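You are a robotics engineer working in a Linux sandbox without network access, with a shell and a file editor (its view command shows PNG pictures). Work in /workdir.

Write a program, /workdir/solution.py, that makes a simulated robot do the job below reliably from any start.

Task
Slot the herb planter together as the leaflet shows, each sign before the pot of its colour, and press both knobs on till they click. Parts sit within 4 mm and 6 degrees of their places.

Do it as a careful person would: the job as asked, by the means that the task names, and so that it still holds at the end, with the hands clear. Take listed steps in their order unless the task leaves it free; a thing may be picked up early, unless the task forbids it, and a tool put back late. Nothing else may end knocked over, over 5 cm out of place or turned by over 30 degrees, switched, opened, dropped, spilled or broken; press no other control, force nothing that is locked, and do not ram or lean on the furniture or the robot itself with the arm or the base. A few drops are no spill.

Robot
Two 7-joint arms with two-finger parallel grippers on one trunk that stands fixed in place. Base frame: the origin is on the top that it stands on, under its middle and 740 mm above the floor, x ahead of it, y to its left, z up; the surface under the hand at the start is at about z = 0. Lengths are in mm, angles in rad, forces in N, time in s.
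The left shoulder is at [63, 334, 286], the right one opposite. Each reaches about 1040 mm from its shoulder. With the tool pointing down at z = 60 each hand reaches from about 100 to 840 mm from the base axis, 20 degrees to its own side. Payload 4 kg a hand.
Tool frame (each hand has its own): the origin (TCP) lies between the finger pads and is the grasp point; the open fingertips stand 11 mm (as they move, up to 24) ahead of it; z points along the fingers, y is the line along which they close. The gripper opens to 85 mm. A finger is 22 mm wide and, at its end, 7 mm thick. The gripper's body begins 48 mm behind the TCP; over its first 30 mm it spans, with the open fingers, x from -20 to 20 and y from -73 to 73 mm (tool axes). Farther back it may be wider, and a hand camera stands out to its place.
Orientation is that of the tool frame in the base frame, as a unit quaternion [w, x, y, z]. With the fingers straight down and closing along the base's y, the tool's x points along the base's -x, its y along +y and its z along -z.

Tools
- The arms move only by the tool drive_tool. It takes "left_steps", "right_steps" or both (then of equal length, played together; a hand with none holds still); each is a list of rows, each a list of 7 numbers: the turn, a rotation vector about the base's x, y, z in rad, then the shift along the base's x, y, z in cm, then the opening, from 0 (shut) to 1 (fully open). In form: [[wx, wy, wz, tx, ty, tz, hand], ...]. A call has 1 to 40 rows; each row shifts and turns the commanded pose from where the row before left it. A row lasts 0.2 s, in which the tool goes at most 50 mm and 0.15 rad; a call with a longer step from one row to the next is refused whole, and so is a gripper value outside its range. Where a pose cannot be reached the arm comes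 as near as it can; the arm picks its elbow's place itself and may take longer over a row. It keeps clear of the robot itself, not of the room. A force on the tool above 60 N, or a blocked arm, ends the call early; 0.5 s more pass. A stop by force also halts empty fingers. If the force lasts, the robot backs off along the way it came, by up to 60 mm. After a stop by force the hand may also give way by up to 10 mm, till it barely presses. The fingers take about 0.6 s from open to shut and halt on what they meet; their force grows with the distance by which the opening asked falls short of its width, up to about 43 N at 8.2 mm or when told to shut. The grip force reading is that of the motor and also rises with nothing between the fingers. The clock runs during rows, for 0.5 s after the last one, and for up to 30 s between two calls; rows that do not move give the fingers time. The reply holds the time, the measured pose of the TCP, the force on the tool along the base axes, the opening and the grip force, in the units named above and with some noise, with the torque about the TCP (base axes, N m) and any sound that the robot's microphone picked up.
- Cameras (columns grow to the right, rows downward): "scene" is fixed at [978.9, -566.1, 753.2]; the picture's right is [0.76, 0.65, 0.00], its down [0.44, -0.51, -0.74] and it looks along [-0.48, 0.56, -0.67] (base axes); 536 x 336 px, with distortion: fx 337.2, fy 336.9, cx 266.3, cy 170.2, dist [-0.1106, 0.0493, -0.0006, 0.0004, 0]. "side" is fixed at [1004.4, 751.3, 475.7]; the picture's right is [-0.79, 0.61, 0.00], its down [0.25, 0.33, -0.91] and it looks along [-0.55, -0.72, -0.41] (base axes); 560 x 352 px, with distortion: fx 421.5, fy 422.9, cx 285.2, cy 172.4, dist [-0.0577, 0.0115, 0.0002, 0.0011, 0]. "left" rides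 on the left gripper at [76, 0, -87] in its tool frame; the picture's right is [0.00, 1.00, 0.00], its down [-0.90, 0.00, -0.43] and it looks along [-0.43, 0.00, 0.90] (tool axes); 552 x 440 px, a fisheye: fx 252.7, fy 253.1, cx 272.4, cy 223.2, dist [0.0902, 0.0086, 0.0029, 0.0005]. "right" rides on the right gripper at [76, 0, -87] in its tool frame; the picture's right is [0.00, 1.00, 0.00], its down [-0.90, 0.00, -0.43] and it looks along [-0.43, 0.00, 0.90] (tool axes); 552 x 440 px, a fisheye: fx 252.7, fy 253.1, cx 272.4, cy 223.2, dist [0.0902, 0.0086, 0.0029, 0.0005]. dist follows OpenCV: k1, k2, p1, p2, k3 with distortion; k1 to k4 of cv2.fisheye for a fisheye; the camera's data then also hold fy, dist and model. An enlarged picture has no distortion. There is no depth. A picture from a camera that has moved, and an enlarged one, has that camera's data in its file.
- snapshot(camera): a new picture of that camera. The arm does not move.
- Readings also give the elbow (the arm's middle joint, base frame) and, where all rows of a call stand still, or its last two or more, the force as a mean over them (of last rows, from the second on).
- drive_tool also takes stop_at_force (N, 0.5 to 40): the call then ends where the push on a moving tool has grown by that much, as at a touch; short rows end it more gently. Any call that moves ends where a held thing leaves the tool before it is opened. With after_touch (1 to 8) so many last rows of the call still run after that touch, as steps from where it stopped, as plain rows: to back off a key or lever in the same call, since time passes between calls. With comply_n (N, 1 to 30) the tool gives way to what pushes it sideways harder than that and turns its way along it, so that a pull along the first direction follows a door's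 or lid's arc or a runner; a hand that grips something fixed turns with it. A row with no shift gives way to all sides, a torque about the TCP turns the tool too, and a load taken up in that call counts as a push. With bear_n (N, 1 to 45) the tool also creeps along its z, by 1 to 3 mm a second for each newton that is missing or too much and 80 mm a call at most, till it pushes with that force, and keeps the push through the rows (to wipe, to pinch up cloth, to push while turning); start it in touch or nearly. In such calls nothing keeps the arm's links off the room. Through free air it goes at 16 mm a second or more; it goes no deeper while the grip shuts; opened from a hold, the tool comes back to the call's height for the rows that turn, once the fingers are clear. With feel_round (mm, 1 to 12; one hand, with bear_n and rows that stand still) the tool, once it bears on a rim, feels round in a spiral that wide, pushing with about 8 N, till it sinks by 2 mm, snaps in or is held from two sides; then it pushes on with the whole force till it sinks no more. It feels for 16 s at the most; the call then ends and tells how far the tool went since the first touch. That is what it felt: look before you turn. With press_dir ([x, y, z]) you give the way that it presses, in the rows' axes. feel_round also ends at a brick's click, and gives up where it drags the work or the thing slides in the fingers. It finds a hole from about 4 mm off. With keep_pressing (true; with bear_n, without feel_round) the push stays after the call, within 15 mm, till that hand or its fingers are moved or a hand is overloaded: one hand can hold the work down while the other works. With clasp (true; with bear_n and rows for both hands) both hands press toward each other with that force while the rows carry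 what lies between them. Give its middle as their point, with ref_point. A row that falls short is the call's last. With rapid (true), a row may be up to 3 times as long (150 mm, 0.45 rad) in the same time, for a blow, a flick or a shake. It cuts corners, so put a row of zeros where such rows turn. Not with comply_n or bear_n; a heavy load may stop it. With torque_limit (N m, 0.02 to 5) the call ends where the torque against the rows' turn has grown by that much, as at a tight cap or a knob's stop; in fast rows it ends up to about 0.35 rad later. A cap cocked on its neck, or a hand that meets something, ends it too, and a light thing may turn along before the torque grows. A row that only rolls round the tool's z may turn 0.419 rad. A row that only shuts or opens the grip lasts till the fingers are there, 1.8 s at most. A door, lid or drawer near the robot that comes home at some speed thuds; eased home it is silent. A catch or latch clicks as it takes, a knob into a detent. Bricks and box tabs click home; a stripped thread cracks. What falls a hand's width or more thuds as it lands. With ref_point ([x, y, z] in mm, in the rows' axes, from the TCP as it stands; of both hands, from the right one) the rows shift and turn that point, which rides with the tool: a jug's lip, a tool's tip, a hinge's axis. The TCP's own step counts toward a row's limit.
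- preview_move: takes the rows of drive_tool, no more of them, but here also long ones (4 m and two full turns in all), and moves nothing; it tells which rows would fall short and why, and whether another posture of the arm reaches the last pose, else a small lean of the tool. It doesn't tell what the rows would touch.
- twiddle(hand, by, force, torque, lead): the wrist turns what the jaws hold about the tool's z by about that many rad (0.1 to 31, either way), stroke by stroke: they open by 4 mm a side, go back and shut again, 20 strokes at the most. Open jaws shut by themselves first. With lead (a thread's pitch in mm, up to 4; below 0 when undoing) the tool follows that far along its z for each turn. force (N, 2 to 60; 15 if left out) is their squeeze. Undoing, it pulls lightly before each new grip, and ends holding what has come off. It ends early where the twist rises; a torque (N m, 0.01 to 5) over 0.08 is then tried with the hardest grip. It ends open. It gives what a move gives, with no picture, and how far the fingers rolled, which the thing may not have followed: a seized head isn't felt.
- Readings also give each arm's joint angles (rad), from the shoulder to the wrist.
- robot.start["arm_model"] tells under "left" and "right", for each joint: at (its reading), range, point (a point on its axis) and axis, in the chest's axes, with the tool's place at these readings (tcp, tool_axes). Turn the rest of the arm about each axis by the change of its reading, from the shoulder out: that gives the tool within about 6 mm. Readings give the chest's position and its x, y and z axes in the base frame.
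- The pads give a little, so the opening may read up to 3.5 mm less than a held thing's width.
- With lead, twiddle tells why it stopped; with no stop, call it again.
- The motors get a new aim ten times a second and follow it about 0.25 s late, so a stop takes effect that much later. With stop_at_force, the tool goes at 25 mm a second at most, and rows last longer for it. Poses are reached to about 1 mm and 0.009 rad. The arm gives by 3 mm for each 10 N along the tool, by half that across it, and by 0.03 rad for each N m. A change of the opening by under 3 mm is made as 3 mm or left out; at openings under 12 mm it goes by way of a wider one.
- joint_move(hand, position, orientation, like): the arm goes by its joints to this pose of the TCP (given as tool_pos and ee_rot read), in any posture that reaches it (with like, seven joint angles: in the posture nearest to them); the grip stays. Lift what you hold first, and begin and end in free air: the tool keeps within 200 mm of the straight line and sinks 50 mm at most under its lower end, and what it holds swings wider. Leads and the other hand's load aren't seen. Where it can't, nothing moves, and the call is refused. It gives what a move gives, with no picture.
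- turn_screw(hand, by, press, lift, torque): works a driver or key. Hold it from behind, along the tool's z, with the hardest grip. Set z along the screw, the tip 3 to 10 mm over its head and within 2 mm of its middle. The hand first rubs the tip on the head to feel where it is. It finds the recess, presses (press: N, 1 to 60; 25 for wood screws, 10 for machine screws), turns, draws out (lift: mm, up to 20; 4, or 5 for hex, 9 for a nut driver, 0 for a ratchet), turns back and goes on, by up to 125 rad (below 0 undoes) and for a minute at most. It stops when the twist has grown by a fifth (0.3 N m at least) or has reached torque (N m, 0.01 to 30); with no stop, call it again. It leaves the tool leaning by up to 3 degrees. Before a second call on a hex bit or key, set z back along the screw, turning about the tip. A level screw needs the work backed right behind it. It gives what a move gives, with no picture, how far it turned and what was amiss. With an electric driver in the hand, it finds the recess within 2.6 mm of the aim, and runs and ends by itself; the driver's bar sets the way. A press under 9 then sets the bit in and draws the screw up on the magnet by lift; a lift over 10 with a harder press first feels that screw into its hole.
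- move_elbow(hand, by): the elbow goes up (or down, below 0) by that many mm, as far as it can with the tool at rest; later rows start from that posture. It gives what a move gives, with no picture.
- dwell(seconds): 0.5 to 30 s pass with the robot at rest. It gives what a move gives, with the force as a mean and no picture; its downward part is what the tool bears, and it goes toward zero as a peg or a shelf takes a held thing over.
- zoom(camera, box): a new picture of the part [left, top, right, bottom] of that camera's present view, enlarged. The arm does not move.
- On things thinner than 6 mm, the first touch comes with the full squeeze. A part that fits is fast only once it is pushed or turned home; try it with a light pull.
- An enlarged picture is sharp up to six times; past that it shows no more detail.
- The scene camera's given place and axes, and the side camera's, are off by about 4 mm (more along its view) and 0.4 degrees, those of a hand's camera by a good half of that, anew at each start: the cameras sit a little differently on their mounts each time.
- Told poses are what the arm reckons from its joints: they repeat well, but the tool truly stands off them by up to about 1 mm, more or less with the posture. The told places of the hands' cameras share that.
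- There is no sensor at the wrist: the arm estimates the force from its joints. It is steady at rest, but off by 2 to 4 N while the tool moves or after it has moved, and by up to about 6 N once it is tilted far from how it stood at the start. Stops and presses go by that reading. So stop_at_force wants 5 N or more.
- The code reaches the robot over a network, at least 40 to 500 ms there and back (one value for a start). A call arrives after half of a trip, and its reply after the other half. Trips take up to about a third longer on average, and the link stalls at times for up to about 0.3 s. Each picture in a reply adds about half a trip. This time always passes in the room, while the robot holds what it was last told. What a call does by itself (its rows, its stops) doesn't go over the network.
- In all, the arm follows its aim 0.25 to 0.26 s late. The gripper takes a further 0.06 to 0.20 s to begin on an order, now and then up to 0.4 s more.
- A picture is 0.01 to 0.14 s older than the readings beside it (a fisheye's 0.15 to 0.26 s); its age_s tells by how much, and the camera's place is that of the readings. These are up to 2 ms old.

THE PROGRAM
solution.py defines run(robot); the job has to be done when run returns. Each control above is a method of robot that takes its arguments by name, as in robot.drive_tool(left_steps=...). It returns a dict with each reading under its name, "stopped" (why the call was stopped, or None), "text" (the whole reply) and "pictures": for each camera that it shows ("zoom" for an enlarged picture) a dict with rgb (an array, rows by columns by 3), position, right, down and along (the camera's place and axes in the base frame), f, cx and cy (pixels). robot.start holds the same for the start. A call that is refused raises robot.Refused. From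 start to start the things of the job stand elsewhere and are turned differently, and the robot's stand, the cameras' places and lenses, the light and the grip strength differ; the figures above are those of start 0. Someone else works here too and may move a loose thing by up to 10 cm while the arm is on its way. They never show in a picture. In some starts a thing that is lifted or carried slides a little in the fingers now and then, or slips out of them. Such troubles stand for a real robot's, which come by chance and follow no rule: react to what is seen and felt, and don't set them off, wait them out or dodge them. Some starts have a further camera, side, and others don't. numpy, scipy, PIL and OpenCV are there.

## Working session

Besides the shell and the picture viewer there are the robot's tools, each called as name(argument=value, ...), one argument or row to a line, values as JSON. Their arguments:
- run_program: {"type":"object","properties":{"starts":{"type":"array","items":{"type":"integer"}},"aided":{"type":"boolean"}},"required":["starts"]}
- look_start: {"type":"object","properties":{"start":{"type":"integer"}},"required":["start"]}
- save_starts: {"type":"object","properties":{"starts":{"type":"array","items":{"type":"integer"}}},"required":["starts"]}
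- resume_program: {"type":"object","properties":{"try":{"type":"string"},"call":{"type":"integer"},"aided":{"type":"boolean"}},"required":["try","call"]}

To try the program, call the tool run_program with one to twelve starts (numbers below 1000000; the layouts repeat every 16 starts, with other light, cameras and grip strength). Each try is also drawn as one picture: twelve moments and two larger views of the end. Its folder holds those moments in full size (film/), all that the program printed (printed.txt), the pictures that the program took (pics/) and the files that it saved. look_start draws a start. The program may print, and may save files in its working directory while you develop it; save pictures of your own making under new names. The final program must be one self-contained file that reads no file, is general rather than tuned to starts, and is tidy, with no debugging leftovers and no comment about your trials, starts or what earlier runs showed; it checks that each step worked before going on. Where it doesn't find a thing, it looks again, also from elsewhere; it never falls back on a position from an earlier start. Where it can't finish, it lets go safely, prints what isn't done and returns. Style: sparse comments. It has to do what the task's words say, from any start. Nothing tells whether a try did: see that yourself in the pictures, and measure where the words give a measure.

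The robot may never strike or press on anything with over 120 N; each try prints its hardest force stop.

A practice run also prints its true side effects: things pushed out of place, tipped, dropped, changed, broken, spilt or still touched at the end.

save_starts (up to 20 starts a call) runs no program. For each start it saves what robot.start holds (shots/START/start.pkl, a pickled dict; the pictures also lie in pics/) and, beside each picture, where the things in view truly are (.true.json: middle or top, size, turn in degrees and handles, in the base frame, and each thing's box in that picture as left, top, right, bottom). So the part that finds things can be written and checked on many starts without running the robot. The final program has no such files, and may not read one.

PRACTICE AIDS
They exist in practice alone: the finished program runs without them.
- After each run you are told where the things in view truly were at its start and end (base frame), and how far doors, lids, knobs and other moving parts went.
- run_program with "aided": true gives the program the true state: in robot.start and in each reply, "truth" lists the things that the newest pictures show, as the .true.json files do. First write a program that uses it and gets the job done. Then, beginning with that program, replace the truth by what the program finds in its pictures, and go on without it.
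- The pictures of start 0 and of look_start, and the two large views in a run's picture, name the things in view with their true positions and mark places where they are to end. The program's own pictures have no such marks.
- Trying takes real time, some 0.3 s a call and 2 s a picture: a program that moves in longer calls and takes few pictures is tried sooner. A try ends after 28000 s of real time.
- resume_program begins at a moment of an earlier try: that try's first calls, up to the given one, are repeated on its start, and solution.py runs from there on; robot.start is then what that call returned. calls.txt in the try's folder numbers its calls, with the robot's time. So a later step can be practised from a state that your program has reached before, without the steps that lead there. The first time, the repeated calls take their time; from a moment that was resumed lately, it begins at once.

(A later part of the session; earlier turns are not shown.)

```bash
        return [Freedom([view], 0.02, 0.6 if norm(view.eye - part.middle) > 260 else 0.05) for view in views]

    def confirm(self, part):
        """Takes a close look at a loose part; tells whether it is about where it is thought to be."""
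        before, scene, views = part.T, self.known([part]), self.look(part.points)
        tilt = np.degrees(6 / part.shape.radius)
        guesses = around(part.shape, before, 2000, tilt, (8, 8, 3))
        rating = self.choose(views, part, scene, [before, *search(views, part.shape, guesses, tolerance=5, count=2)], 3, 2)
        part.T = most_like(part, part.T, before) if rating > FOUND else before
        dbg("confirm " + part.name, views, [part], self.things, rating)  #dev
        return rating > FOUND

    def tiles(self, near, size):
        """Places to look at, from each lookout in turn: the likeliest, then all over the table."""
        grid = np.array(list(product(np.arange(230 + size, 780, 1.8 * size), np.arange(size - 580, 600, 1.8 * size), [0])))
        for lookout in LOOKOUTS:
            for hand in sorted(HANDS, key=lambda h: abs(self.rig.aim[h][1, 3])):
                self.park(hand, lookout)
            yield from [near * (1, 1, 0), *grid[norm(grid - near).argsort()]]

    def find_group(self, parts, near, cameras):
        """Finds things that stand together, flat on the table."""
        whole, scene, flat = as_one(parts), self.known(parts), np.array([1, 1, 0])
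        for centre in self.tiles(near, 200):
            views = self.look(centre + rectangle_corners(190), 12, cameras)
            if views:
                guesses = around(whole.shape, shift(*centre), 30000, 180 * Z, 200 * flat)
                poses = search(views, whole.shape, guesses, scene, Z, flat, tolerance=20, count=3)
                rating = self.choose(views, whole, scene, poses, (0.2, 0.2, 2), (4, 4, 2))
                dbg("group " + whole.name, views, parts[:0], self.things, rating)  #dev
                if rating > FOUND:
                    return move_along(parts, shift(*whole.T[:2, 3]) @ turn(Z, heading(whole.T)))
        raise Missing(f"the {whole.name} was not found")

    def find_loose(self, part, near):
        """Finds a part that may lie in any way."""
        shape, scene, relief = part.shape, self.known([part]), self.relief([part, self.held])
        rests, count = resting_turns(part.kind), 20000 if part.kind == "knob" else 40000
        for centre in self.tiles(near, 130):
            views = self.look(centre + rectangle_corners(130) + 30 * Z, shape.radius / 2 + 20)
            tilts = RANDOM.normal(0, 0.4, (count, 3)) * (RANDOM.random((count, 1)) < 0.4)
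            guesses = scatter(shape, rests[RANDOM.integers(len(rests), size=count)], tilts, np.zeros(3))
            guesses = scatter(shape, guesses, np.outer(RANDOM.uniform(-np.pi, np.pi, count), Z), np.zeros(3))
            guesses[:, :3, 3] = centre + RANDOM.uniform(-130, 130, (count, 3)) - guesses[:, :3, :3] @ shape.middle
            guesses[:, 2, 3] += relief.overlap(guesses, shape.hull, 1) - 1.5
            poses = search(views, shape, guesses, scene, tolerance=np.clip(shape.radius / 3, 7, 20), count=4)
            rating = self.choose(views, part, scene, poses, 5, 3)
            dbg("loose " + part.name, views, [part], self.things, rating)  #dev
            if rating > 0.6 * FOUND and self.confirm(part):
                return
        part.T = None
        raise Missing(f"the {part.name} was not found")

    def find_leaflet(self):
        """The leaflet only matters as something to keep clear of."""
        sheet, flat, place = self.leaflet, np.array([1, 1, 0]), shift(300) @ turn(Z, 90)
        views = self.look(apply(place, sheet.shape.hull), 90)
        guesses = around(sheet.shape, place, 12000, 35 * Z, (130, 200, 0))
        poses = search(views, sheet.shape, guesses, self.known(), Z, flat, tolerance=20, count=3)
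        rating = self.choose(views, sheet, self.known([sheet]), poses, 1, 3)
        dbg("leaflet", views, [sheet], self.things, rating)  #dev
        if rating < FOUND / 2:
            sheet.T = None

    def register(self, views):
        """Moves views together till they show the floor where it is thought to be."""
        floor = copy(self.floor)
        guesses = around(floor.shape, floor.T, 4000, (0, 0, 3), (20, 20, 8))
        poses = search(views, floor.shape, guesses, turns=Z, tolerance=8, count=3)
        if self.choose(views, floor, [], poses, (0.3, 0.3, 1), 3) < FOUND:
            raise Trouble("the floor is not where it was")
        offset, freedom = inv(floor.T) @ self.floor.T, Freedom(views, 0.03, 0.15, self.floor.T)
        freedom.move(np.r_[rotvec(offset[:3, :3]), offset[:3, 3]])
        return freedom

    def calibrate(self):
        """Measures how the cameras sit on their mounts, from looks at the floor from several sides."""
        rig, floor, looks, freedoms = self.rig, self.floor, {}, []
        for hand in HANDS:
            self.park(other(hand))
            bearing, looks[hand] = np.degrees(rig.arm(hand, downward(floor.middle, 0))[1]), []
            for yaw in (80, 0, -80):
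                self.travel(hand, downward(floor.middle + 130 * Z, bearing / 2 + yaw) @ shift(-15))
                views = [v for x in (-70, 70) for v in self.look(apply(floor.T, (x, 0, 18)), 75, [hand])]
                freedoms.append(self.register(views))
                looks[hand] += views
            freedoms.append(Freedom(looks[hand], 0.05, 0.5, floor.T))
            self.park(hand)
        for camera in rig.fixed:
            looks[camera] = self.look(floor.points, 30, [camera])
            freedoms.append(self.register(looks[camera]))
        mounts = {camera: Freedom(views, *((0.25, 2.5) if camera in HANDS else (0.4, 5))) for camera, views in looks.items()}
        views = sum(looks.values(), [])
        fit(views, [floor], [*freedoms, *mounts.values(), Freedom([floor], 2 * Z, (6, 6, 0))], (), (1.0, 0.5, 0.3))
        dbg("calib", views, [floor], self.things, np.array([agreement([v], [floor]) for v in views]))  #dev
        if min(agreement([view], [floor]) for view in views) < 0.7 * FOUND:
            raise Trouble("the cameras disagree about the floor")
        for camera, mount in mounts.items():
            rig.mount[camera] = rig.mount[camera] @ mount.motion

    def sharpen_fixed_cameras(self):
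        parts = [self.floor, *self.kits[0], *self.kits[1]]
        looks = {camera: [v for group in (self.built, *self.kits) for v in self.look(group[0].points, 40, [camera])]
                 for camera in self.cameras}
        freedoms = {camera: Freedom(views, *((0.02, 0.3) if camera in HANDS else (0.3, 4))) for camera, views in looks.items()}
        boards = [Freedom(kit, Z, (2, 2, 0), kit[0].T) for kit in self.kits]
        fit(sum(looks.values(), []), parts, [*freedoms.values(), *boards], self.known())
        dbg("sharpen", sum(looks.values(), []), parts, self.things, np.array([agreement([v], parts) for v in sum(looks.values(), [])]))  #dev
        for camera in self.rig.fixed:
            self.rig.mount[camera] = self.rig.mount[camera] @ freedoms[camera].motion

    def survey(self):
        for thing in self.things:
            thing.T = None
        for hand in HANDS:
            self.rig.move(hand, shift(z=max(0, LOOKOUTS[0][2] - self.rig.aim[hand][2, 3])) @ self.rig.aim[hand])
        self.floor.T = shift(z=-100)
        self.find_group(self.built, MIDDLE, ["left"])
        if heading(self.floor.T) < 0:
            self.floor.T = self.floor.T @ turn(Z, 180)
        self.calibrate()
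        for kit, side in zip(self.kits, (Y, -Y)):
            for part in kit:
                part.T = shift(z=-200) @ part.stored
            self.find_group(kit, MIDDLE + 300 * side, HANDS)
        self.sharpen_fixed_cameras()
        self.find_leaflet()
        for knob in self.knobs:
            self.find_loose(knob, apply(self.kits[0][0].T, (107, -56, 0)))

    def review(self):
        """Checks where everything is, and looks for whatever has moved."""
        for hand in sorted(HANDS, key=lambda h: self.rig.aim[h][2, 3]):
            self.park(hand)
        for group in (self.built, *self.kits):
            views, before = self.look(np.vstack([part.points for part in group])), group[0].T
            fit(views, group, [Freedom(group, Z, (2, 2, 0), before), *self.leeway(views, group[0])], self.known())
            dbg("review", views, group, self.things, agreement(views, group, self.known()))  #dev
            if agreement(views, group, self.known()) < FOUND:
                self.find_group(group, group[0].middle, self.cameras)
                if group is self.built and self.deck not in group:
                    move_along(group, most_like(self.floor, self.floor.T, before))
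        gone = {part: part.middle for part in self.order
                if part not in self.built and part is not self.held and not self.confirm(part)}
        for part in gone:
            self.unpack(part)
            part.T = None
        for part, place in gone.items():
            self.find_loose(part, place)

    def unpack(self, part):
        self.kits = [[thing for thing in kit if thing is not part] for kit in self.kits]

    def mates(self, part):
        """The points of a part that lead the way, and the places on the planter that take them."""
        x, y, _ = part.seat[:3, 3]
        tabs = [apply(panel.T, (0, 0, 150)) for panel in self.panels]
        if part.kind == "panel":
            return np.outer((-24, 24), Y), apply(self.floor.T, [(x, -24, 18), (x, 24, 18)])
        if part.kind == "rail":
            return np.outer((-110, 110), X), np.array([apply(panel.T, (0, y, 53)) for panel in self.panels])
        if part.kind in ("deck", "bar"):
            return np.outer((-110, 110), X), np.array(tabs)
        return np.zeros((1, 3)), np.array([tabs[int(x > 0)] if part.kind == "knob" else apply(self.deck.T, (x, y, 6))])

    def mouth(self, part):
        """A part's pose as it begins to enter its place."""
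        tips, holes = self.mates(part)
        yaw = heading(self.floor.T)
        if len(tips) > 1:
            yaw = np.degrees(np.arctan2(*(holes[1] - holes[0])[1::-1]) - np.arctan2(*(tips[1] - tips[0])[1::-1]))
        return shift(*holes.mean(0)) @ turn(Z, yaw)

    def refit_planter(self, views, focus):
        """Fits the planter, with the play of its joints, together with the part in the hand."""
        base = shift(*self.floor.T[:2, 3]) @ turn(Z, heading(self.floor.T))
        move_along(self.built, base)
        freedoms = [Freedom(self.built, (0.1, 0.1, 1), (2, 2, 0.7), base), *self.leeway(views, focus)]
        for part in self.built[1:]:
            if part.kind == "panel":
                freedoms.append(Freedom([part], (0.1, 1, 0.3), (0.2, 0.2, 0.1), part.T @ shift(z=11)))
            else:
                part.T = base @ part.seat
                freedoms.append(Freedom([part], (0.05 if part is self.deck else 0.5, 0.05, 0.2), (0.4, 0.4, 0.1)))
        if self.held:
            freedoms.append(Freedom([self.held], *IN_HAND, self.rig.tool(self.grasp.hand)))
        fit(views, self.built + [self.held] * bool(self.held), freedoms, self.known())
        return agreement(views, self.built, self.known()) > FOUND

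    def refit_held(self, views):
        """Measures how the part lies in the fingers; it may have slid along them."""
        part, tool = self.held, self.rig.tool(self.grasp.hand)
        before, scene, along = part.T, self.known([part]), X + Z
        for count, turns, shifts in ((1500, 8, 10), (15000, 90, 60)):
            guesses = around(part.shape, before, count, turns * Y, shifts * along, tool)
            poses = search(views, part.shape, guesses, (), Y, along, tool, 3 + shifts / 6, 2)
            rating = self.choose(views, part, scene, [before, *poses], *IN_HAND, tool)
            if rating > FOUND:
                break
        part.T = most_like(part, part.T, before)
        self.grasp = self.grasp._replace(tool=inv(part.T) @ tool)
        dbg("held " + part.name, views, [part], self.things, rating)  #dev
        if rating < FOUND / 2:
            raise Trouble(f"the {part.name} cannot be made out in the hand")

    def gauge(self):
        """Measures the held part and its place against each other."""
        part, hand = self.held, self.grasp.hand
        self.follow_hand()
        holes = self.mates(part)[1]
        views = self.look(np.vstack([part.points, holes]), 25, [hand])
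        for points in holes if np.ptp(holes, axis=0).max() > 100 else [holes]:
            views += self.look(points, 35, [hand])
        views += self.look(np.vstack([part.points, self.floor.points]), 10, [c for c in self.cameras if c != hand])
        self.refit_held(views)
        steady = self.refit_planter(views, part)
        dbg("gauge " + part.name, views, self.built + [part], self.things, np.array([agreement(views, self.built, self.known())] + [agreement([v], [part], self.known()) for v in views]))  #dev
        if not steady:
            raise Trouble("the planter is not where it was")
        self.grasp = self.grasp._replace(tool=inv(part.T) @ self.rig.tool(hand))

    def is_seated(self, part):
        """Looks at a part that was left in the planter, and notes how it lies."""
        seat, scene = self.floor.T @ part.seat, self.known([part])
        views = self.look(apply(seat, part.shape.hull), 25)
        guesses = around(part.shape, shift(z=8) @ seat, 2500, np.degrees(7 / part.shape.radius), (3, 3, 10))
        rating = self.choose(views, part, scene, [seat, *search(views, part.shape, guesses, tolerance=5, count=2)], 1.5, 1)
        part.T = most_like(part, part.T, seat)
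        off = inv(seat) @ part.T
        dbg("seated " + part.name, views, [part], self.things, np.r_[rating, off[:3, 3], np.degrees(rotvec(off[:3, :3]))])  #dev
        return (rating > 0.7 * FOUND and norm(part.middle - apply(seat, part.shape.middle)) < 3.2
                and norm(rotvec(off[:3, :3])) < np.radians(12 if part.kind == "knob" else 5.5))


EOF
cat > src/f_job.py <<'EOF'
# ---------------------------------------------------------------- the job

NUDGES = ((0, 0), (0, 0), (0, 1), (0, -1), (1, 0), (-1, 0))


class Job(Bench):
    def planner(self, part):
        return Planner(self.rig, part, self.known(), self.floor.T @ part.seat)

    def standoff(self, part, grasp, gap):
        """The tool pose from which the fingertips have that far to go to the part."""
        points = apply(inv(grasp.tool), part.shape.points)
        nearest = points[norm(points[:, :2]) < 45, 2].min()
        return part.T @ grasp.tool @ shift(z=nearest - reach(grasp.opening) - gap)

    def plan_grasp(self, part, hands):
        for grasp in self.planner(part).ways_to_take(hands):
            self.park(other(grasp.hand))
            way = self.route(grasp.hand, self.standoff(part, grasp, 30))
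            if self.rig.can_follow(grasp.hand, way + [part.T @ grasp.tool]):
                note("  grasp", grasp.hand, round(grasp.cost, 2), grasp.width, grasp.opening, "tip", apply(grasp.tool, (0, 0, reach(grasp.width))), "z", grasp.tool[:3, 2], "yaw", np.degrees(yaw_of(part.T @ grasp.tool)).round())  #dev
                return grasp
        raise Trouble(f"there is no way to take the {part.name}")

    def close_on(self, part, grasp):
        """Comes along the fingers and pinches the part; gives the grasp as it came out."""
        rig, hand, goal = self.rig, grasp.hand, part.T @ grasp.tool
        rig.move(hand, self.standoff(part, grasp, 8), speed=100)
        if not rig.creep(hand, goal, 8):
            note("  touched", (inv(goal) @ rig.tool(hand))[:3, 3], rig.force(hand))  #dev
            if norm((rig.tool(hand) - goal)[:3, 3]) > 4:
                raise Trouble(f"the fingers met something on their way to the {part.name}")
            rig.move(hand, rig.tool(hand) @ shift(z=reach(grasp.opening) - reach(grasp.width) - 0.5))
        rig.grip(hand, 0)
        note("  grip", rig.opening(hand), rig.force(hand))  #dev
        if abs(rig.opening(hand) + 1 - grasp.width) > 3.5 or rig.opening(hand) < 1.5:
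            rig.grip(hand, grasp.opening)
            raise Trouble(f"the fingers did not get the {part.name}")
        return grasp._replace(tool=grasp.tool @ shift(*(inv(goal) @ rig.tool(hand))[:3, 3] * (X + Z)))

    def pick(self, part):
        hands = HANDS
        for _ in range(3):
            grasp, planned = self.plan_grasp(part, hands), part.T
            hands = [grasp.hand]
            self.rig.jaws[grasp.hand] = grasp.opening
            self.travel(grasp.hand, self.standoff(part, grasp, 30))
            if not self.confirm(part):
                raise Trouble(f"the {part.name} is not where it was")
            if part.shape.gap(part.T, planned) < 2.5:
                break
        self.grasp, self.held = self.close_on(part, grasp), part
        self.unpack(part)
        self.rig.move(grasp.hand, shift(z=35) @ self.rig.aim[grasp.hand], speed=45)
        self.follow_hand()
        self.refit_held(self.look(part.points, 25))

    def let_go(self, opening, way, distance):
        hand = self.grasp.hand
        self.follow_hand()
        self.held = None
        self.rig.grip(hand, opening)
        self.rig.move(hand, shift(*way * distance) @ self.rig.aim[hand], speed=80)

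    def line_up(self, target):
        """Brings the leading points of the held part over their places, as closely as the arm can."""
        rig, hand, tips = self.rig, self.grasp.hand, self.mates(self.held)[0]
        goal = target @ self.grasp.tool
        for attempt in range(6):
            self.follow_hand()
            miss = apply(self.held.T, tips) - apply(target, tips)
            if norm(miss[:, :2]).max() < 0.55:
                break
            if attempt:
                goal = pose(goal[:3, :3], rig.aim[hand][:3, 3] - 0.6 * miss.mean(0))
            rig.move(hand, goal)
        self.follow_hand()
        note("  lined up", attempt, norm((apply(self.held.T, tips) - apply(target, tips))[:, :2]))  #dev

    def insert(self, part):
        rig, hand = self.rig, self.grasp.hand
        self.travel(hand, shift(z=25) @ self.mouth(part) @ self.grasp.tool)
        self.gauge()
        for attempt, nudge in enumerate(NUDGES):
            rig.move(hand, shift(z=4) @ self.mouth(part) @ self.grasp.tool, speed=70)
            self.gauge()
            self.line_up(self.mouth(part) @ shift(*nudge, 3))
            seat, top = self.floor.T @ part.seat, rig.aim[hand]
            early = self.planner(part).release_height((seat @ self.grasp.tool)[None], self.grasp.width)[0]
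            early = min(early, FREE_FALL[part.kind] + 3)
            way = part.T[2, 3] - seat[2, 3] - (early or -3.5)
            free = rig.creep(hand, shift(z=-way) @ top, 15 if attempt else 10, speed=15 + way / 10)
            self.check_hold()
            if free:
                self.refit_held(self.look(part.points, 25))
            short = part.T[2, 3] - seat[2, 3] - early
            note("  in", free, "early", round(early, 1), "short", round(short, 1), "tilt", round(angle(part.T[:3, 2], Z), 1), rig.force(hand))  #dev
            if short < (4 if part.kind == "knob" else 2.5) and norm((part.T - seat)[:2, 3]) < 4:
                return self.let_go(self.grasp.width + SPARE_OPENINGS[-1], Z, part.shape.hi[2] / 3 + 35)
            rig.move(hand, top, speed=40)
        raise Trouble(f"the {part.name} does not go in")

    def check_hold(self):
        self.follow_hand()
        if self.held and self.rig.opening(self.grasp.hand) < 1.5:
            part, self.held = self.held, None
            raise Trouble(f"the {part.name} slipped out of the fingers")

    def hand_over(self, part, planner, taker):
        rig, giver = self.rig, self.grasp.hand
        for meeting in islice(planner.meetings(self.grasp, taker), 8):
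            if (rig.can_follow(giver, self.route(giver, meeting @ self.grasp.tool))
                    and rig.can_follow(taker.hand, [meeting @ taker.tool @ shift(z=-back) for back in (90, 0)])):
                break
        else:
            return False
        self.travel(giver, meeting @ self.grasp.tool)
        rig.jaws[taker.hand] = taker.opening
        rig.move(taker.hand, *self.route(taker.hand, self.standoff(part, taker, 130)), self.standoff(part, taker, 35))
        self.check_hold()
        self.refit_held(self.look(part.points, 25))
        taker = self.close_on(part, taker)
        opening, self.grasp = self.grasp.opening, taker
        rig.grip(giver, opening)
        rig.move(giver, rig.aim[giver] @ shift(z=-130), speed=100)
        self.park(giver)
        self.check_hold()
        return True

    def set_down(self, part, planner):
        rig, hand = self.rig, self.grasp.hand
        for _, place in islice(planner.set_downs([self.grasp]), 8):
            above = shift(z=15) @ place @ self.grasp.tool
            if rig.can_follow(hand, self.route(hand, above) + [place @ self.grasp.tool]):
                self.travel(hand, above)
                break
        self.lower_and_let_go()

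    def lower_and_let_go(self):
        hand = self.grasp.hand
        self.follow_hand()
        self.rig.creep(hand, shift(z=-4 - self.held.points[:, 2].min()) @ self.rig.aim[hand], 8)
        self.let_go(self.grasp.opening, -self.rig.aim[hand][:3, 2], 70)

    def use_hold(self, part):
        """Seats the held part if its grasp allows; else gets a better one. Tells whether it was put in."""
        planner, hand = self.planner(part), self.grasp.hand
        self.park(other(hand))
        for grasp in planner.seatings(self.grasp)[:6]:
            over = shift(z=25) @ self.mouth(part) @ grasp.tool
            if self.rig.can_follow(hand, [over, planner.seats[0] @ grasp.tool]):
                self.grasp = grasp
                self.insert(part)
                return True
        if not any(self.hand_over(part, planner, taker) for _, taker in islice(planner.handovers([self.grasp]), 3)):
            self.set_down(part, planner)
        return False

    def press(self, knob):
        """Pushes on a knob with the shut fingertips, harder and harder, till it clicks."""
        rig, top = self.rig, apply(knob.T, (0, 0, knob.shape.hi[2]))
        ways = [(hand, downward(top + reach(0) * Z, yaw)) for hand in HANDS for yaw in range(-90, 91, 30)]
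        hand, touch = min(ways, key=lambda way: rig.effort(way[0], way[1]) + norm((rig.aim[way[0]] - way[1])[:3, 3]) / 900)
        self.park(other(hand))
        rig.jaws[hand] = 0
        self.travel(hand, shift(z=12) @ touch)
        rig.creep(hand, shift(z=-5) @ touch, 8, speed=15)
        for _ in range(12):
            note("  press", (rig.tool(hand) - touch)[:3, 3], (rig.aim[hand] - touch)[:3, 3], rig.force(hand), rig.sounds[-1])  #dev
            if self.clicked() or rig.force(hand)[2] > 50:
                break
            drift = (rig.tool(hand) - touch)[:2, 3]
            if not rig.drive(hand, [shift(*-0.7 * drift, -2) @ rig.aim[hand]] * 2):
                break
        rig.move(hand, touch, shift(z=40) @ touch, speed=50)

    def clicked(self):
        return any("snap" in sound or "click" in sound for sound in self.rig.sounds)

    def attempt(self, part):
        """Does the next thing that a part needs; tells whether it is in place now."""
        if part is not self.held and not (part.kind == "knob" and part.shape.gap(part.T, self.floor.T @ part.seat) < 4):
            self.pick(part)
        if self.held:
            self.rig.sounds.clear()
            if not self.use_hold(part):
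                return False
        self.refit_planter(self.look(np.vstack([thing.points for thing in self.built + [part]])), part)
        if not self.is_seated(part):
            raise Trouble(f"the {part.name} does not sit in its place")
        if part.kind == "knob":
            self.press(part)
            if not self.clicked():
                raise Trouble("the knob has not clicked")
        return True

    def recover(self):
        rig = self.rig
        rig.call("dwell", seconds=1.5)
        self.follow_hand()
        if self.held and rig.opening(self.grasp.hand) < 1.5:
            self.held = None
        for hand in HANDS:
            if rig.tool(hand)[2, 3] < 260:
                way = Z if self.holds(hand) else -rig.tool(hand)[:3, 2]
                rig.drive(hand, rig.path(hand, [shift(*50 * way) @ rig.aim[hand]], 60))
        self.review()

    def install(self, part):
        troubled = False
        for _ in range(12):
            try:
                note("==", part.name, self.rig.state["t"])  #dev
                if troubled:
                    self.recover()
                    troubled = False
                if self.attempt(part):
                    return self.built.append(part)
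            except Trouble as trouble:
                print(f"{part.name}: {trouble}")
                troubled = True
        raise Missing(f"the {part.name} could not be put in")

    def prepare(self):
        for _ in range(3):
            try:
                return self.survey()
            except Trouble as trouble:
                print(f"survey: {trouble}")
        raise Missing("the table could not be surveyed")

    def stand_clear(self):
        for step in [self.lower_and_let_go] * bool(self.held) + [lambda h=hand: self.park(h) for hand in HANDS]:
            try:
                step()
            except Trouble as trouble:
                print(trouble)


def run(robot):
    job = Job(robot)
    try:
        job.prepare()
        for part in job.order:
            job.install(part)
    except Missing as reason:
        print(f"Stopping: {reason}")
    finally:
        job.stand_clear()
    undone = [part.name for part in job.order if part not in job.built or not job.is_seated(part)]
    print("Not done: " + ", ".join(undone) if undone else "The planter is assembled and both knobs have clicked.")
EOF
python3 - <<'EOF'
s=open('/workdir/src/a_shapes.py').read()
s=s.replace("for x, y in ((-101.5, -76), (-29.5, -62), (42.5, -76)))","for x, y in SIGN_STANDS)")
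s=s.replace("ACROSS, ALONG = pose(np.column_stack([Y, Z, X])), turn(X, 90)\n","ACROSS, ALONG = pose(np.column_stack([Y, Z, X])), turn(X, 90)\nSIGN_STANDS = ((-101.5, -76), (-29.5, -62), (42.5, -76))\n")
open('/workdir/src/a_shapes.py','w').write(s)
s=open('/workdir/src/b_fit.py').read()
s=s.replace('''    def jacobian(self''','''    @property
    def motion(self):
        return pose(rot(self.total[:3]), self.total[3:])

    def jacobian(self''')
open('/workdir/src/b_fit.py','w').write(s)
s=open('/workdir/src/c_rig.py').read()
s=s.replace('''def other(hand):''','''class Missing(Exception):
    """The job cannot go on."""


def other(hand):''')
s=s.replace('''    def view(self, camera, points, margin):''','''    def relax(self, hand):
        """In free air: undoes a flipped wrist and lifts the elbow."""
        angles, here = self.joints(hand), self.tool(hand)
        if angles[5] < 0 or abs(angles[4]) > 1.5:
            self.call("joint_move", hand=hand, position=self.state[f"{hand}_tool_pos"],
                      orientation=self.state[f"{hand}_ee_rot"], like=[*self.robot.start[f"{hand}_joint angles"][:6], 0])
            self.aim[hand] = self.tool(hand)
        upper, line = self.state[f"{hand}_elbow"] - self.shoulder[hand], here[:3, 3] - self.shoulder[hand]
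        if abs(upper @ unit(np.cross(Z, line))) > 110:
            self.call("move_elbow", hand=hand, by=100)
            self.aim[hand] = self.tool(hand)
            note("  elbow", hand, upper, self.state[f"{hand}_elbow"] - self.shoulder[hand], (self.tool(hand) - here)[:3, 3])  #dev

    def view(self, camera, points, margin):''')
open('/workdir/src/c_rig.py','w').write(s)
s=open('/workdir/src/e_bench.py').read()
s=s.replace("FOUND = 0.4\n","FOUND = 0.4\nIN_HAND = (0.7, 3, 0.7), (2, 0.5, 2)\nCORNERS = np.array(list(product((-1, 1), (-1, 1), (0,))))\n")
s=s.replace("rectangle_corners(190)","190 * CORNERS").replace("rectangle_corners(130)","130 * CORNERS").replace("        self.postures = {}\n","")
open('/workdir/src/e_bench.py','w').write(s)
EOF
cat > dev/hooks.py <<'EOF'


import pickle,time,traceback,builtins
np.set_printoptions(precision=2,suppress=True,linewidth=200)
NCALL=[0];LOG=[];DBG=[];_out=open('out.txt','w');TRUTH=[None];_c0=time.process_time()
def note(*a,**k): builtins.print(NCALL[0],*a,**k,file=_out,flush=True)
def print(*a): note('PRINT',*a);builtins.print(*[str(x)[:150] for x in a])
_vi=View.__init__
def _init(self,camera,picture,mount,grippers):
    _vi(self,camera,picture,mount,grippers);self.n=NCALL[0]
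View.__init__=_init
_KINDS=['floor','panel','rail','panel','rail','deck','bar','green pot','green sign','orange pot','orange sign','purple pot','purple sign','knob','knob']
def err(p):
    if not TRUTH[0] or p.name not in _KINDS or p.T is None: return ''
    c=apply(p.T,(0,0,p.shape.hi[2]/2));t=min((t for t in TRUTH[0] if p.kind in t['name'] and 'board' not in t['name']),key=lambda t:norm(c-t['centre']),default=None)
    if t is None: return ''
    return f"err {c-t['centre']} yaw {0 if p.kind in ROUND else (heading(p.T)-t['yaw']+90)%180-90:.1f} tilt {angle(p.T[:3,2],Z):.1f}/{t.get('tilt')}"
def dbg(tag,views,parts,scene,info=''):
    note(f'  [{len(DBG)}]',tag,np.round(info,2),err(parts[-1]) if parts else '','cpu %.0f'%(time.process_time()-_c0))
    DBG.append((tag,NCALL[0],[(v.n,v.camera,v.T.copy()) for v in views],[(p.kind,p.colour,p.T.copy(),p in parts) for p in dict.fromkeys([*parts,*scene]) if p.T is not None]))
class Spy:
    def __init__(s,r):
        s._r=r;s.start=dict(r.start);s.Refused=r.Refused;LOG.append((0,'start',{},{a:b for a,b in r.start.items() if a!='pictures'}));TRUTH[0]=r.start.get('truth')
        if 'NOSIDE' in globals(): s.start['pictures']={a:b for a,b in r.start['pictures'].items() if a!='side'}
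    def __getattr__(s,name):
        def f(**k):
            r=getattr(s._r,name)(**k);NCALL[0]+=1
            if 'left_tool_pos' in r and r.get('truth'):TRUTH[0]=r['truth']
            if name=='preview_move' and 'fall short' in r['text']:note('  preview:',r['text'][:200].replace('\n',' '))
            LOG.append((NCALL[0],name,k,{a:b for a,b in r.items() if a!='pictures'} if name!='zoom' else {}));return r
        return f
_run=run
def run(robot):
    t=time.time();c=time.process_time()
    try:_run(Spy(robot))
    except BaseException:
        note(traceback.format_exc());raise
    finally:
        pickle.dump(LOG,open('log.pkl','wb'));pickle.dump(DBG,open('dbg.pkl','wb'))
        builtins.print('real %.0f s cpu %.0f s'%(time.time()-t,time.process_time()-c))
EOF
cat > build.sh <<'EOF'
#!/bin/bash
# build.sh final | dev [extra files]
cd /workdir
if [ "$1" = final ]; then cat src/*.py | grep -v '#dev$' > solution.py; else shift; cat src/*.py dev/hooks.py "$@" > solution.py; fi
python3 -m py_compile solution.py && wc -l solution.py
EOF
chmod +x build.sh && ./build.sh dev
cat >> dev/tools.py <<'EOF'
def note(*a): print(*a)
def dbg(tag,views,parts,scene,info=''): print(tag,np.round(info,2));LAST[:]=[views,parts,scene]
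LAST=[]
class Fake:
    class Refused(Exception):pass
    def __init__(s,n=0): s.start=pickle.load(open(f'/workdir/shots/{n}/start.pkl','rb'))
def true_job(tr,n=0):
    j=Job(Fake(n));o=j.order
    for p,i in zip([j.floor,*o],[0,1,3,2,4,5,7,9,11,8,10,12,6,13,14]):
        t=tr[i];p.T=shift(*t['centre'])@turn(Z,t['yaw'])@shift(z=-p.shape.hi[2]/2)
    for k in j.kits:k[0].T=k[1].T@inv(k[1].stored)
    return j
EOF
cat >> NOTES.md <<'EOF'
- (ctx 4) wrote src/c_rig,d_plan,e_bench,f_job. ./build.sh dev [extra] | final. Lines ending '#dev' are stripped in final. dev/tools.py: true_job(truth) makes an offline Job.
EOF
cat > /tmp/t2.py <<'EOF'
exec(open('/workdir/dev/tools.py').read())
for d in dirs(11)[:int(sys.argv[1])]:
    r=Run(d);j=true_job(r.log[0][3]['truth']);print(d[-7:],desc(j.floor.T))
    for p in j.order:
        t=time.time();P=j.planner(p);t1=time.time()-t;g=P.grasps(HANDS)
        if not g: print(p.name,'NONE')
        else:
            g=g[0];s=P.seatings(g)[0];T=P.seats[0]@s.tool
            print(f'{p.name:12s} {t1:.2f} {time.time()-t:.1f}s',g.hand[0],round(g.cost,2),g.width,g.opening,'tip',apply(g.tool,(0,0,reach(g.width))).round(1),'lean',round(angle(g.tool[:3,2],-Z)),'yaw',np.degrees([yaw_of(p.T@g.tool),yaw_of(T)]).round(),'early',P.release_height(T[None],g.width).round(1))
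        p.T=j.floor.T@p.seat
EOF
python3 /tmp/t2.py 2
```

```text
1718 solution.py
_start7 [567.   9.   0.] yaw 103.00 up [0. 0.]
panel        0.03 0.3s l 0.74 6 22 tip [  0.   -1.4 107.7] lean 8 yaw [ 1. 13.] early [0.]
panel        0.03 0.1s l 0.0 6 22 tip [ 0.  0. 92.] lean 0 yaw [ 1. 13.] early [0.]
rail         0.03 0.1s r 0.16 6 22 tip [0. 0. 9.] lean 0 yaw [-82. 103.] early [0.]
rail         0.03 0.1s r 0.16 6 22 tip [0. 0. 9.] lean 0 yaw [-82. 103.] early [0.]
deck         0.03 0.2s r 0.0 19 35 tip [-34.   6.  -9.] lean 0 yaw [ 8. 13.] early [0.]
green pot    0.03 0.3s l 0.06 56 72 tip [ 0.  0. 46.] lean 0 yaw [-14. -32.] early [2.4]
orange pot   0.02 0.1s l 0.06 56 72 tip [ 0.  0. 46.] lean 0 yaw [  1. -32.] early [2.4]
purple pot   0.02 0.1s l 0.06 56 72 tip [ 0.  0. 46.] lean 0 yaw [-14. -47.] early [2.4]
green sign   0.03 0.3s l 1.28 52 68 tip [ 0.   0.8 35.7] lean 8 yaw [ 1. 13.] early [0.]
orange sign  0.03 0.1s l 0.24 52 68 tip [ 0.  0. 34.] lean 0 yaw [ 1. 13.] early [11.8]
purple sign  0.03 0.1s l 0.56 52 68 tip [ 0.   1.  34.1] lean 8 yaw [ 1. 13.] early [12.2]
bar          0.03 0.2s r 0.16 26 42 tip [ 0.   0.  -6.5] lean 0 yaw [-82. 103.] early [0.]
knob         0.03 0.2s l 0.41 22 38 tip [ 0.8 -0.   2.1] lean 8 yaw [ 12. -32.] early [0.]
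knob         0.04 0.3s l 0.05 22 38 tip [0. 0. 2.] lean 0 yaw [ 86. -32.] early [0.]
_start8 [505.  -4.   0.] yaw 99.00 up [0. 0.]
panel        0.02 0.1s l 0.32 6 22 tip [  0.    0.  107.6] lean 0 yaw [-0.  9.] early [0.]
panel        0.02 0.1s l 0.0 6 22 tip [ 0.  0. 92.] lean 0 yaw [-0.  9.] early [0.]
rail         0.02 0.1s r 0.15 6 22 tip [0. 0. 9.] lean 0 yaw [94. 99.] early [0.]
rail         0.03 0.1s r 0.16 6 22 tip [0. 0. 9.] lean 0 yaw [94. 99.] early [0.]
deck         0.03 0.1s r 0.0 19 35 tip [-34.   6.  -9.] lean 0 yaw [4. 9.] early [0.]
green pot    0.03 0.2s l 0.06 56 72 tip [ 0.  0. 46.] lean 0 yaw [-15. -51.] early [2.4]
orange pot   0.03 0.1s l 0.06 56 72 tip [ 0.  0. 46.] lean 0 yaw [ -0. -36.] early [2.4]
purple pot   0.03 0.1s l 0.06 56 72 tip [ 0.  0. 46.] lean 0 yaw [-15. -51.] early [2.4]
green sign   0.03 0.1s l 0.33 52 68 tip [ 0.   1.  34.1] lean 8 yaw [-0.  9.] early [0.]
orange sign  0.03 0.1s l 0.23 52 68 tip [ 0.  0. 34.] lean 0 yaw [-0.  9.] early [11.]
purple sign  0.03 0.1s l 0.64 52 68 tip [ 0.   0.8 35.3] lean 8 yaw [-0.  9.] early [11.]
bar          0.03 0.1s r 0.16 26 42 tip [ 0.   0.  -6.5] lean 0 yaw [94. 99.] early [0.]
knob         0.04 0.1s l 0.18 22 38 tip [0. 0. 2.] lean 0 yaw [ 10. -51.] early [0.]
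knob         0.03 0.2s l 0.2 22 38 tip [0. 0. 4.] lean 0 yaw [ -7. -21.] early [0.]
```

run_program(
  starts=[7,8],
  aided=true,
)

```text
start 7: the program ran to its end; ended at 1014 s after 1171 calls; force stops 0; side effects: none; picture: runs/012_start7/film.png
truly, at the start (base frame, mm): planter floor middle [567.0, 9.0, 9.0], turned 103.0 degrees; end panel middle [487.0, 369.0, 81.0], turned 91.0 degrees; side rail middle [475.0, -303.0, 24.0], turned 98.0 degrees; end panel middle [486.0, 417.0, 81.0], turned 91.0 degrees; side rail middle [438.0, -308.0, 24.0], turned 98.0 degrees; planter deck middle [609.0, -285.0, 23.0], turned 98.0 degrees; handle bar middle [518.0, -298.0, 25.0], turned 98.0 degrees; herb pot middle [466.0, 209.0, 37.0], turned 91.0 degrees; basil sign middle [633.0, 208.0, 33.0], turned 91.0 degrees; herb pot middle [465.0, 297.0, 37.0], turned 91.0 degrees; thyme sign middle [617.0, 280.0, 33.0], turned 91.0 degrees; herb pot middle [542.0, 254.0, 37.0], turned 91.0 degrees; sage sign middle [630.0, 352.0, 33.0], turned 91.0 degrees; locking knob middle [657.0, 437.0, 15.0], turned 12.0 degrees; locking knob middle [510.0, 461.0, 9.0], turned 176.0 degrees; pot board middle [554.0, 309.0, 14.0], turned 91.0 degrees
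truly, at the end (base frame, mm): planter floor middle [567.0, 9.0, 9.0], turned 103.0 degrees; end panel middle [592.0, -98.0, 82.0], turned 103.0 degrees; side rail middle [527.0, -1.0, 42.0], turned -77.0 degrees; end panel middle [541.0, 116.0, 82.0], turned 103.0 degrees; side rail middle [607.0, 18.0, 42.0], turned -77.0 degrees; planter deck middle [566.0, 9.0, 63.0], turned 103.0 degrees; handle bar middle [567.0, 9.0, 143.0], turned -77.0 degrees; herb pot middle [575.0, -59.0, 49.0], turned 58.0 degrees; basil sign middle [612.0, -50.0, 63.0], turned 103.0 degrees; herb pot middle [560.0, 8.0, 49.0], turned 43.0 degrees; thyme sign middle [596.0, 16.0, 63.0], turned 103.0 degrees; herb pot middle [545.0, 73.0, 49.0], turned 58.0 degrees; sage sign middle [581.0, 82.0, 63.0], turned 104.0 degrees; locking knob middle [592.0, -98.0, 156.0], turned -38.0 degrees; locking knob middle [533.0, 151.0, 11.0], turned 177.0 degrees; pot board middle [554.0, 309.0, 14.0], turned 91.0 degrees
knob: the knob is not where it was
knob: the knob does not sit in its place
Stopping: the knob was not found
Not done: knob
real 1625 s cpu 225 s

start 8: the program ran to its end; ended at 118 s after 85 calls; force stops 0; side effects: none; picture: runs/012_start8/film.png
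truly, at the start (base frame, mm): planter floor middle [505.0, -4.0, 9.0], turned 99.0 degrees; end panel middle [434.0, 377.0, 81.0], turned 90.0 degrees; side rail middle [436.0, -302.0, 24.0], turned 94.0 degrees; end panel middle [434.0, 425.0, 81.0], turned 90.0 degrees; side rail middle [398.0, -305.0, 24.0], turned 94.0 degrees; planter deck middle [571.0, -294.0, 23.0], turned 94.0 degrees; handle bar middle [479.0, -300.0, 25.0], turned 94.0 degrees; herb pot middle [410.0, 217.0, 37.0], turned 90.0 degrees; basil sign middle [576.0, 213.0, 33.0], turned 90.0 degrees; herb pot middle [410.0, 305.0, 37.0], turned 90.0 degrees; thyme sign middle [562.0, 285.0, 33.0], turned 90.0 degrees; herb pot middle [486.0, 261.0, 37.0], turned 90.0 degrees; sage sign middle [576.0, 357.0, 33.0], turned 90.0 degrees; locking knob middle [627.0, 379.0, 15.0], turned 40.0 degrees; locking knob middle [642.0, 211.0, 11.0], turned 53.0 degrees; planter leaflet middle [216.0, 18.0, 133.0], turned 89.0 degrees
truly, at the end (base frame, mm): planter floor middle [505.0, -4.0, 9.0], turned 99.0 degrees; end panel middle [434.0, 377.0, 81.0], turned 90.0 degrees; side rail middle [436.0, -302.0, 24.0], turned 94.0 degrees; end panel middle [434.0, 425.0, 81.0], turned 90.0 degrees; side rail middle [398.0, -305.0, 24.0], turned 94.0 degrees; planter deck middle [571.0, -294.0, 23.0], turned 94.0 degrees; handle bar middle [479.0, -300.0, 25.0], turned 94.0 degrees; herb pot middle [410.0, 217.0, 37.0], turned 90.0 degrees; basil sign middle [576.0, 213.0, 33.0], turned 90.0 degrees; herb pot middle [410.0, 305.0, 37.0], turned 90.0 degrees; thyme sign middle [562.0, 285.0, 33.0], turned 90.0 degrees; herb pot middle [486.0, 261.0, 37.0], turned 90.0 degrees; sage sign middle [576.0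, 357.0, 33.0], turned 90.0 degrees; locking knob middle [627.0, 379.0, 15.0], turned 40.0 degrees; locking knob middle [642.0, 211.0, 11.0], turned 53.0 degrees; pot board middle [500.0, 315.0, 14.0], turned 90.0 degrees
survey: the cameras disagree about the floor
survey: the cameras disagree about the floor
survey: the cameras disagree about the floor
Stopping: the table could not be surveyed
Not done: panel, panel, rail, rail, deck, green pot, orange pot, purple pot, green sign, orange sign, purple sign, bar, knob, knob
real 123 s cpu 11 s
```

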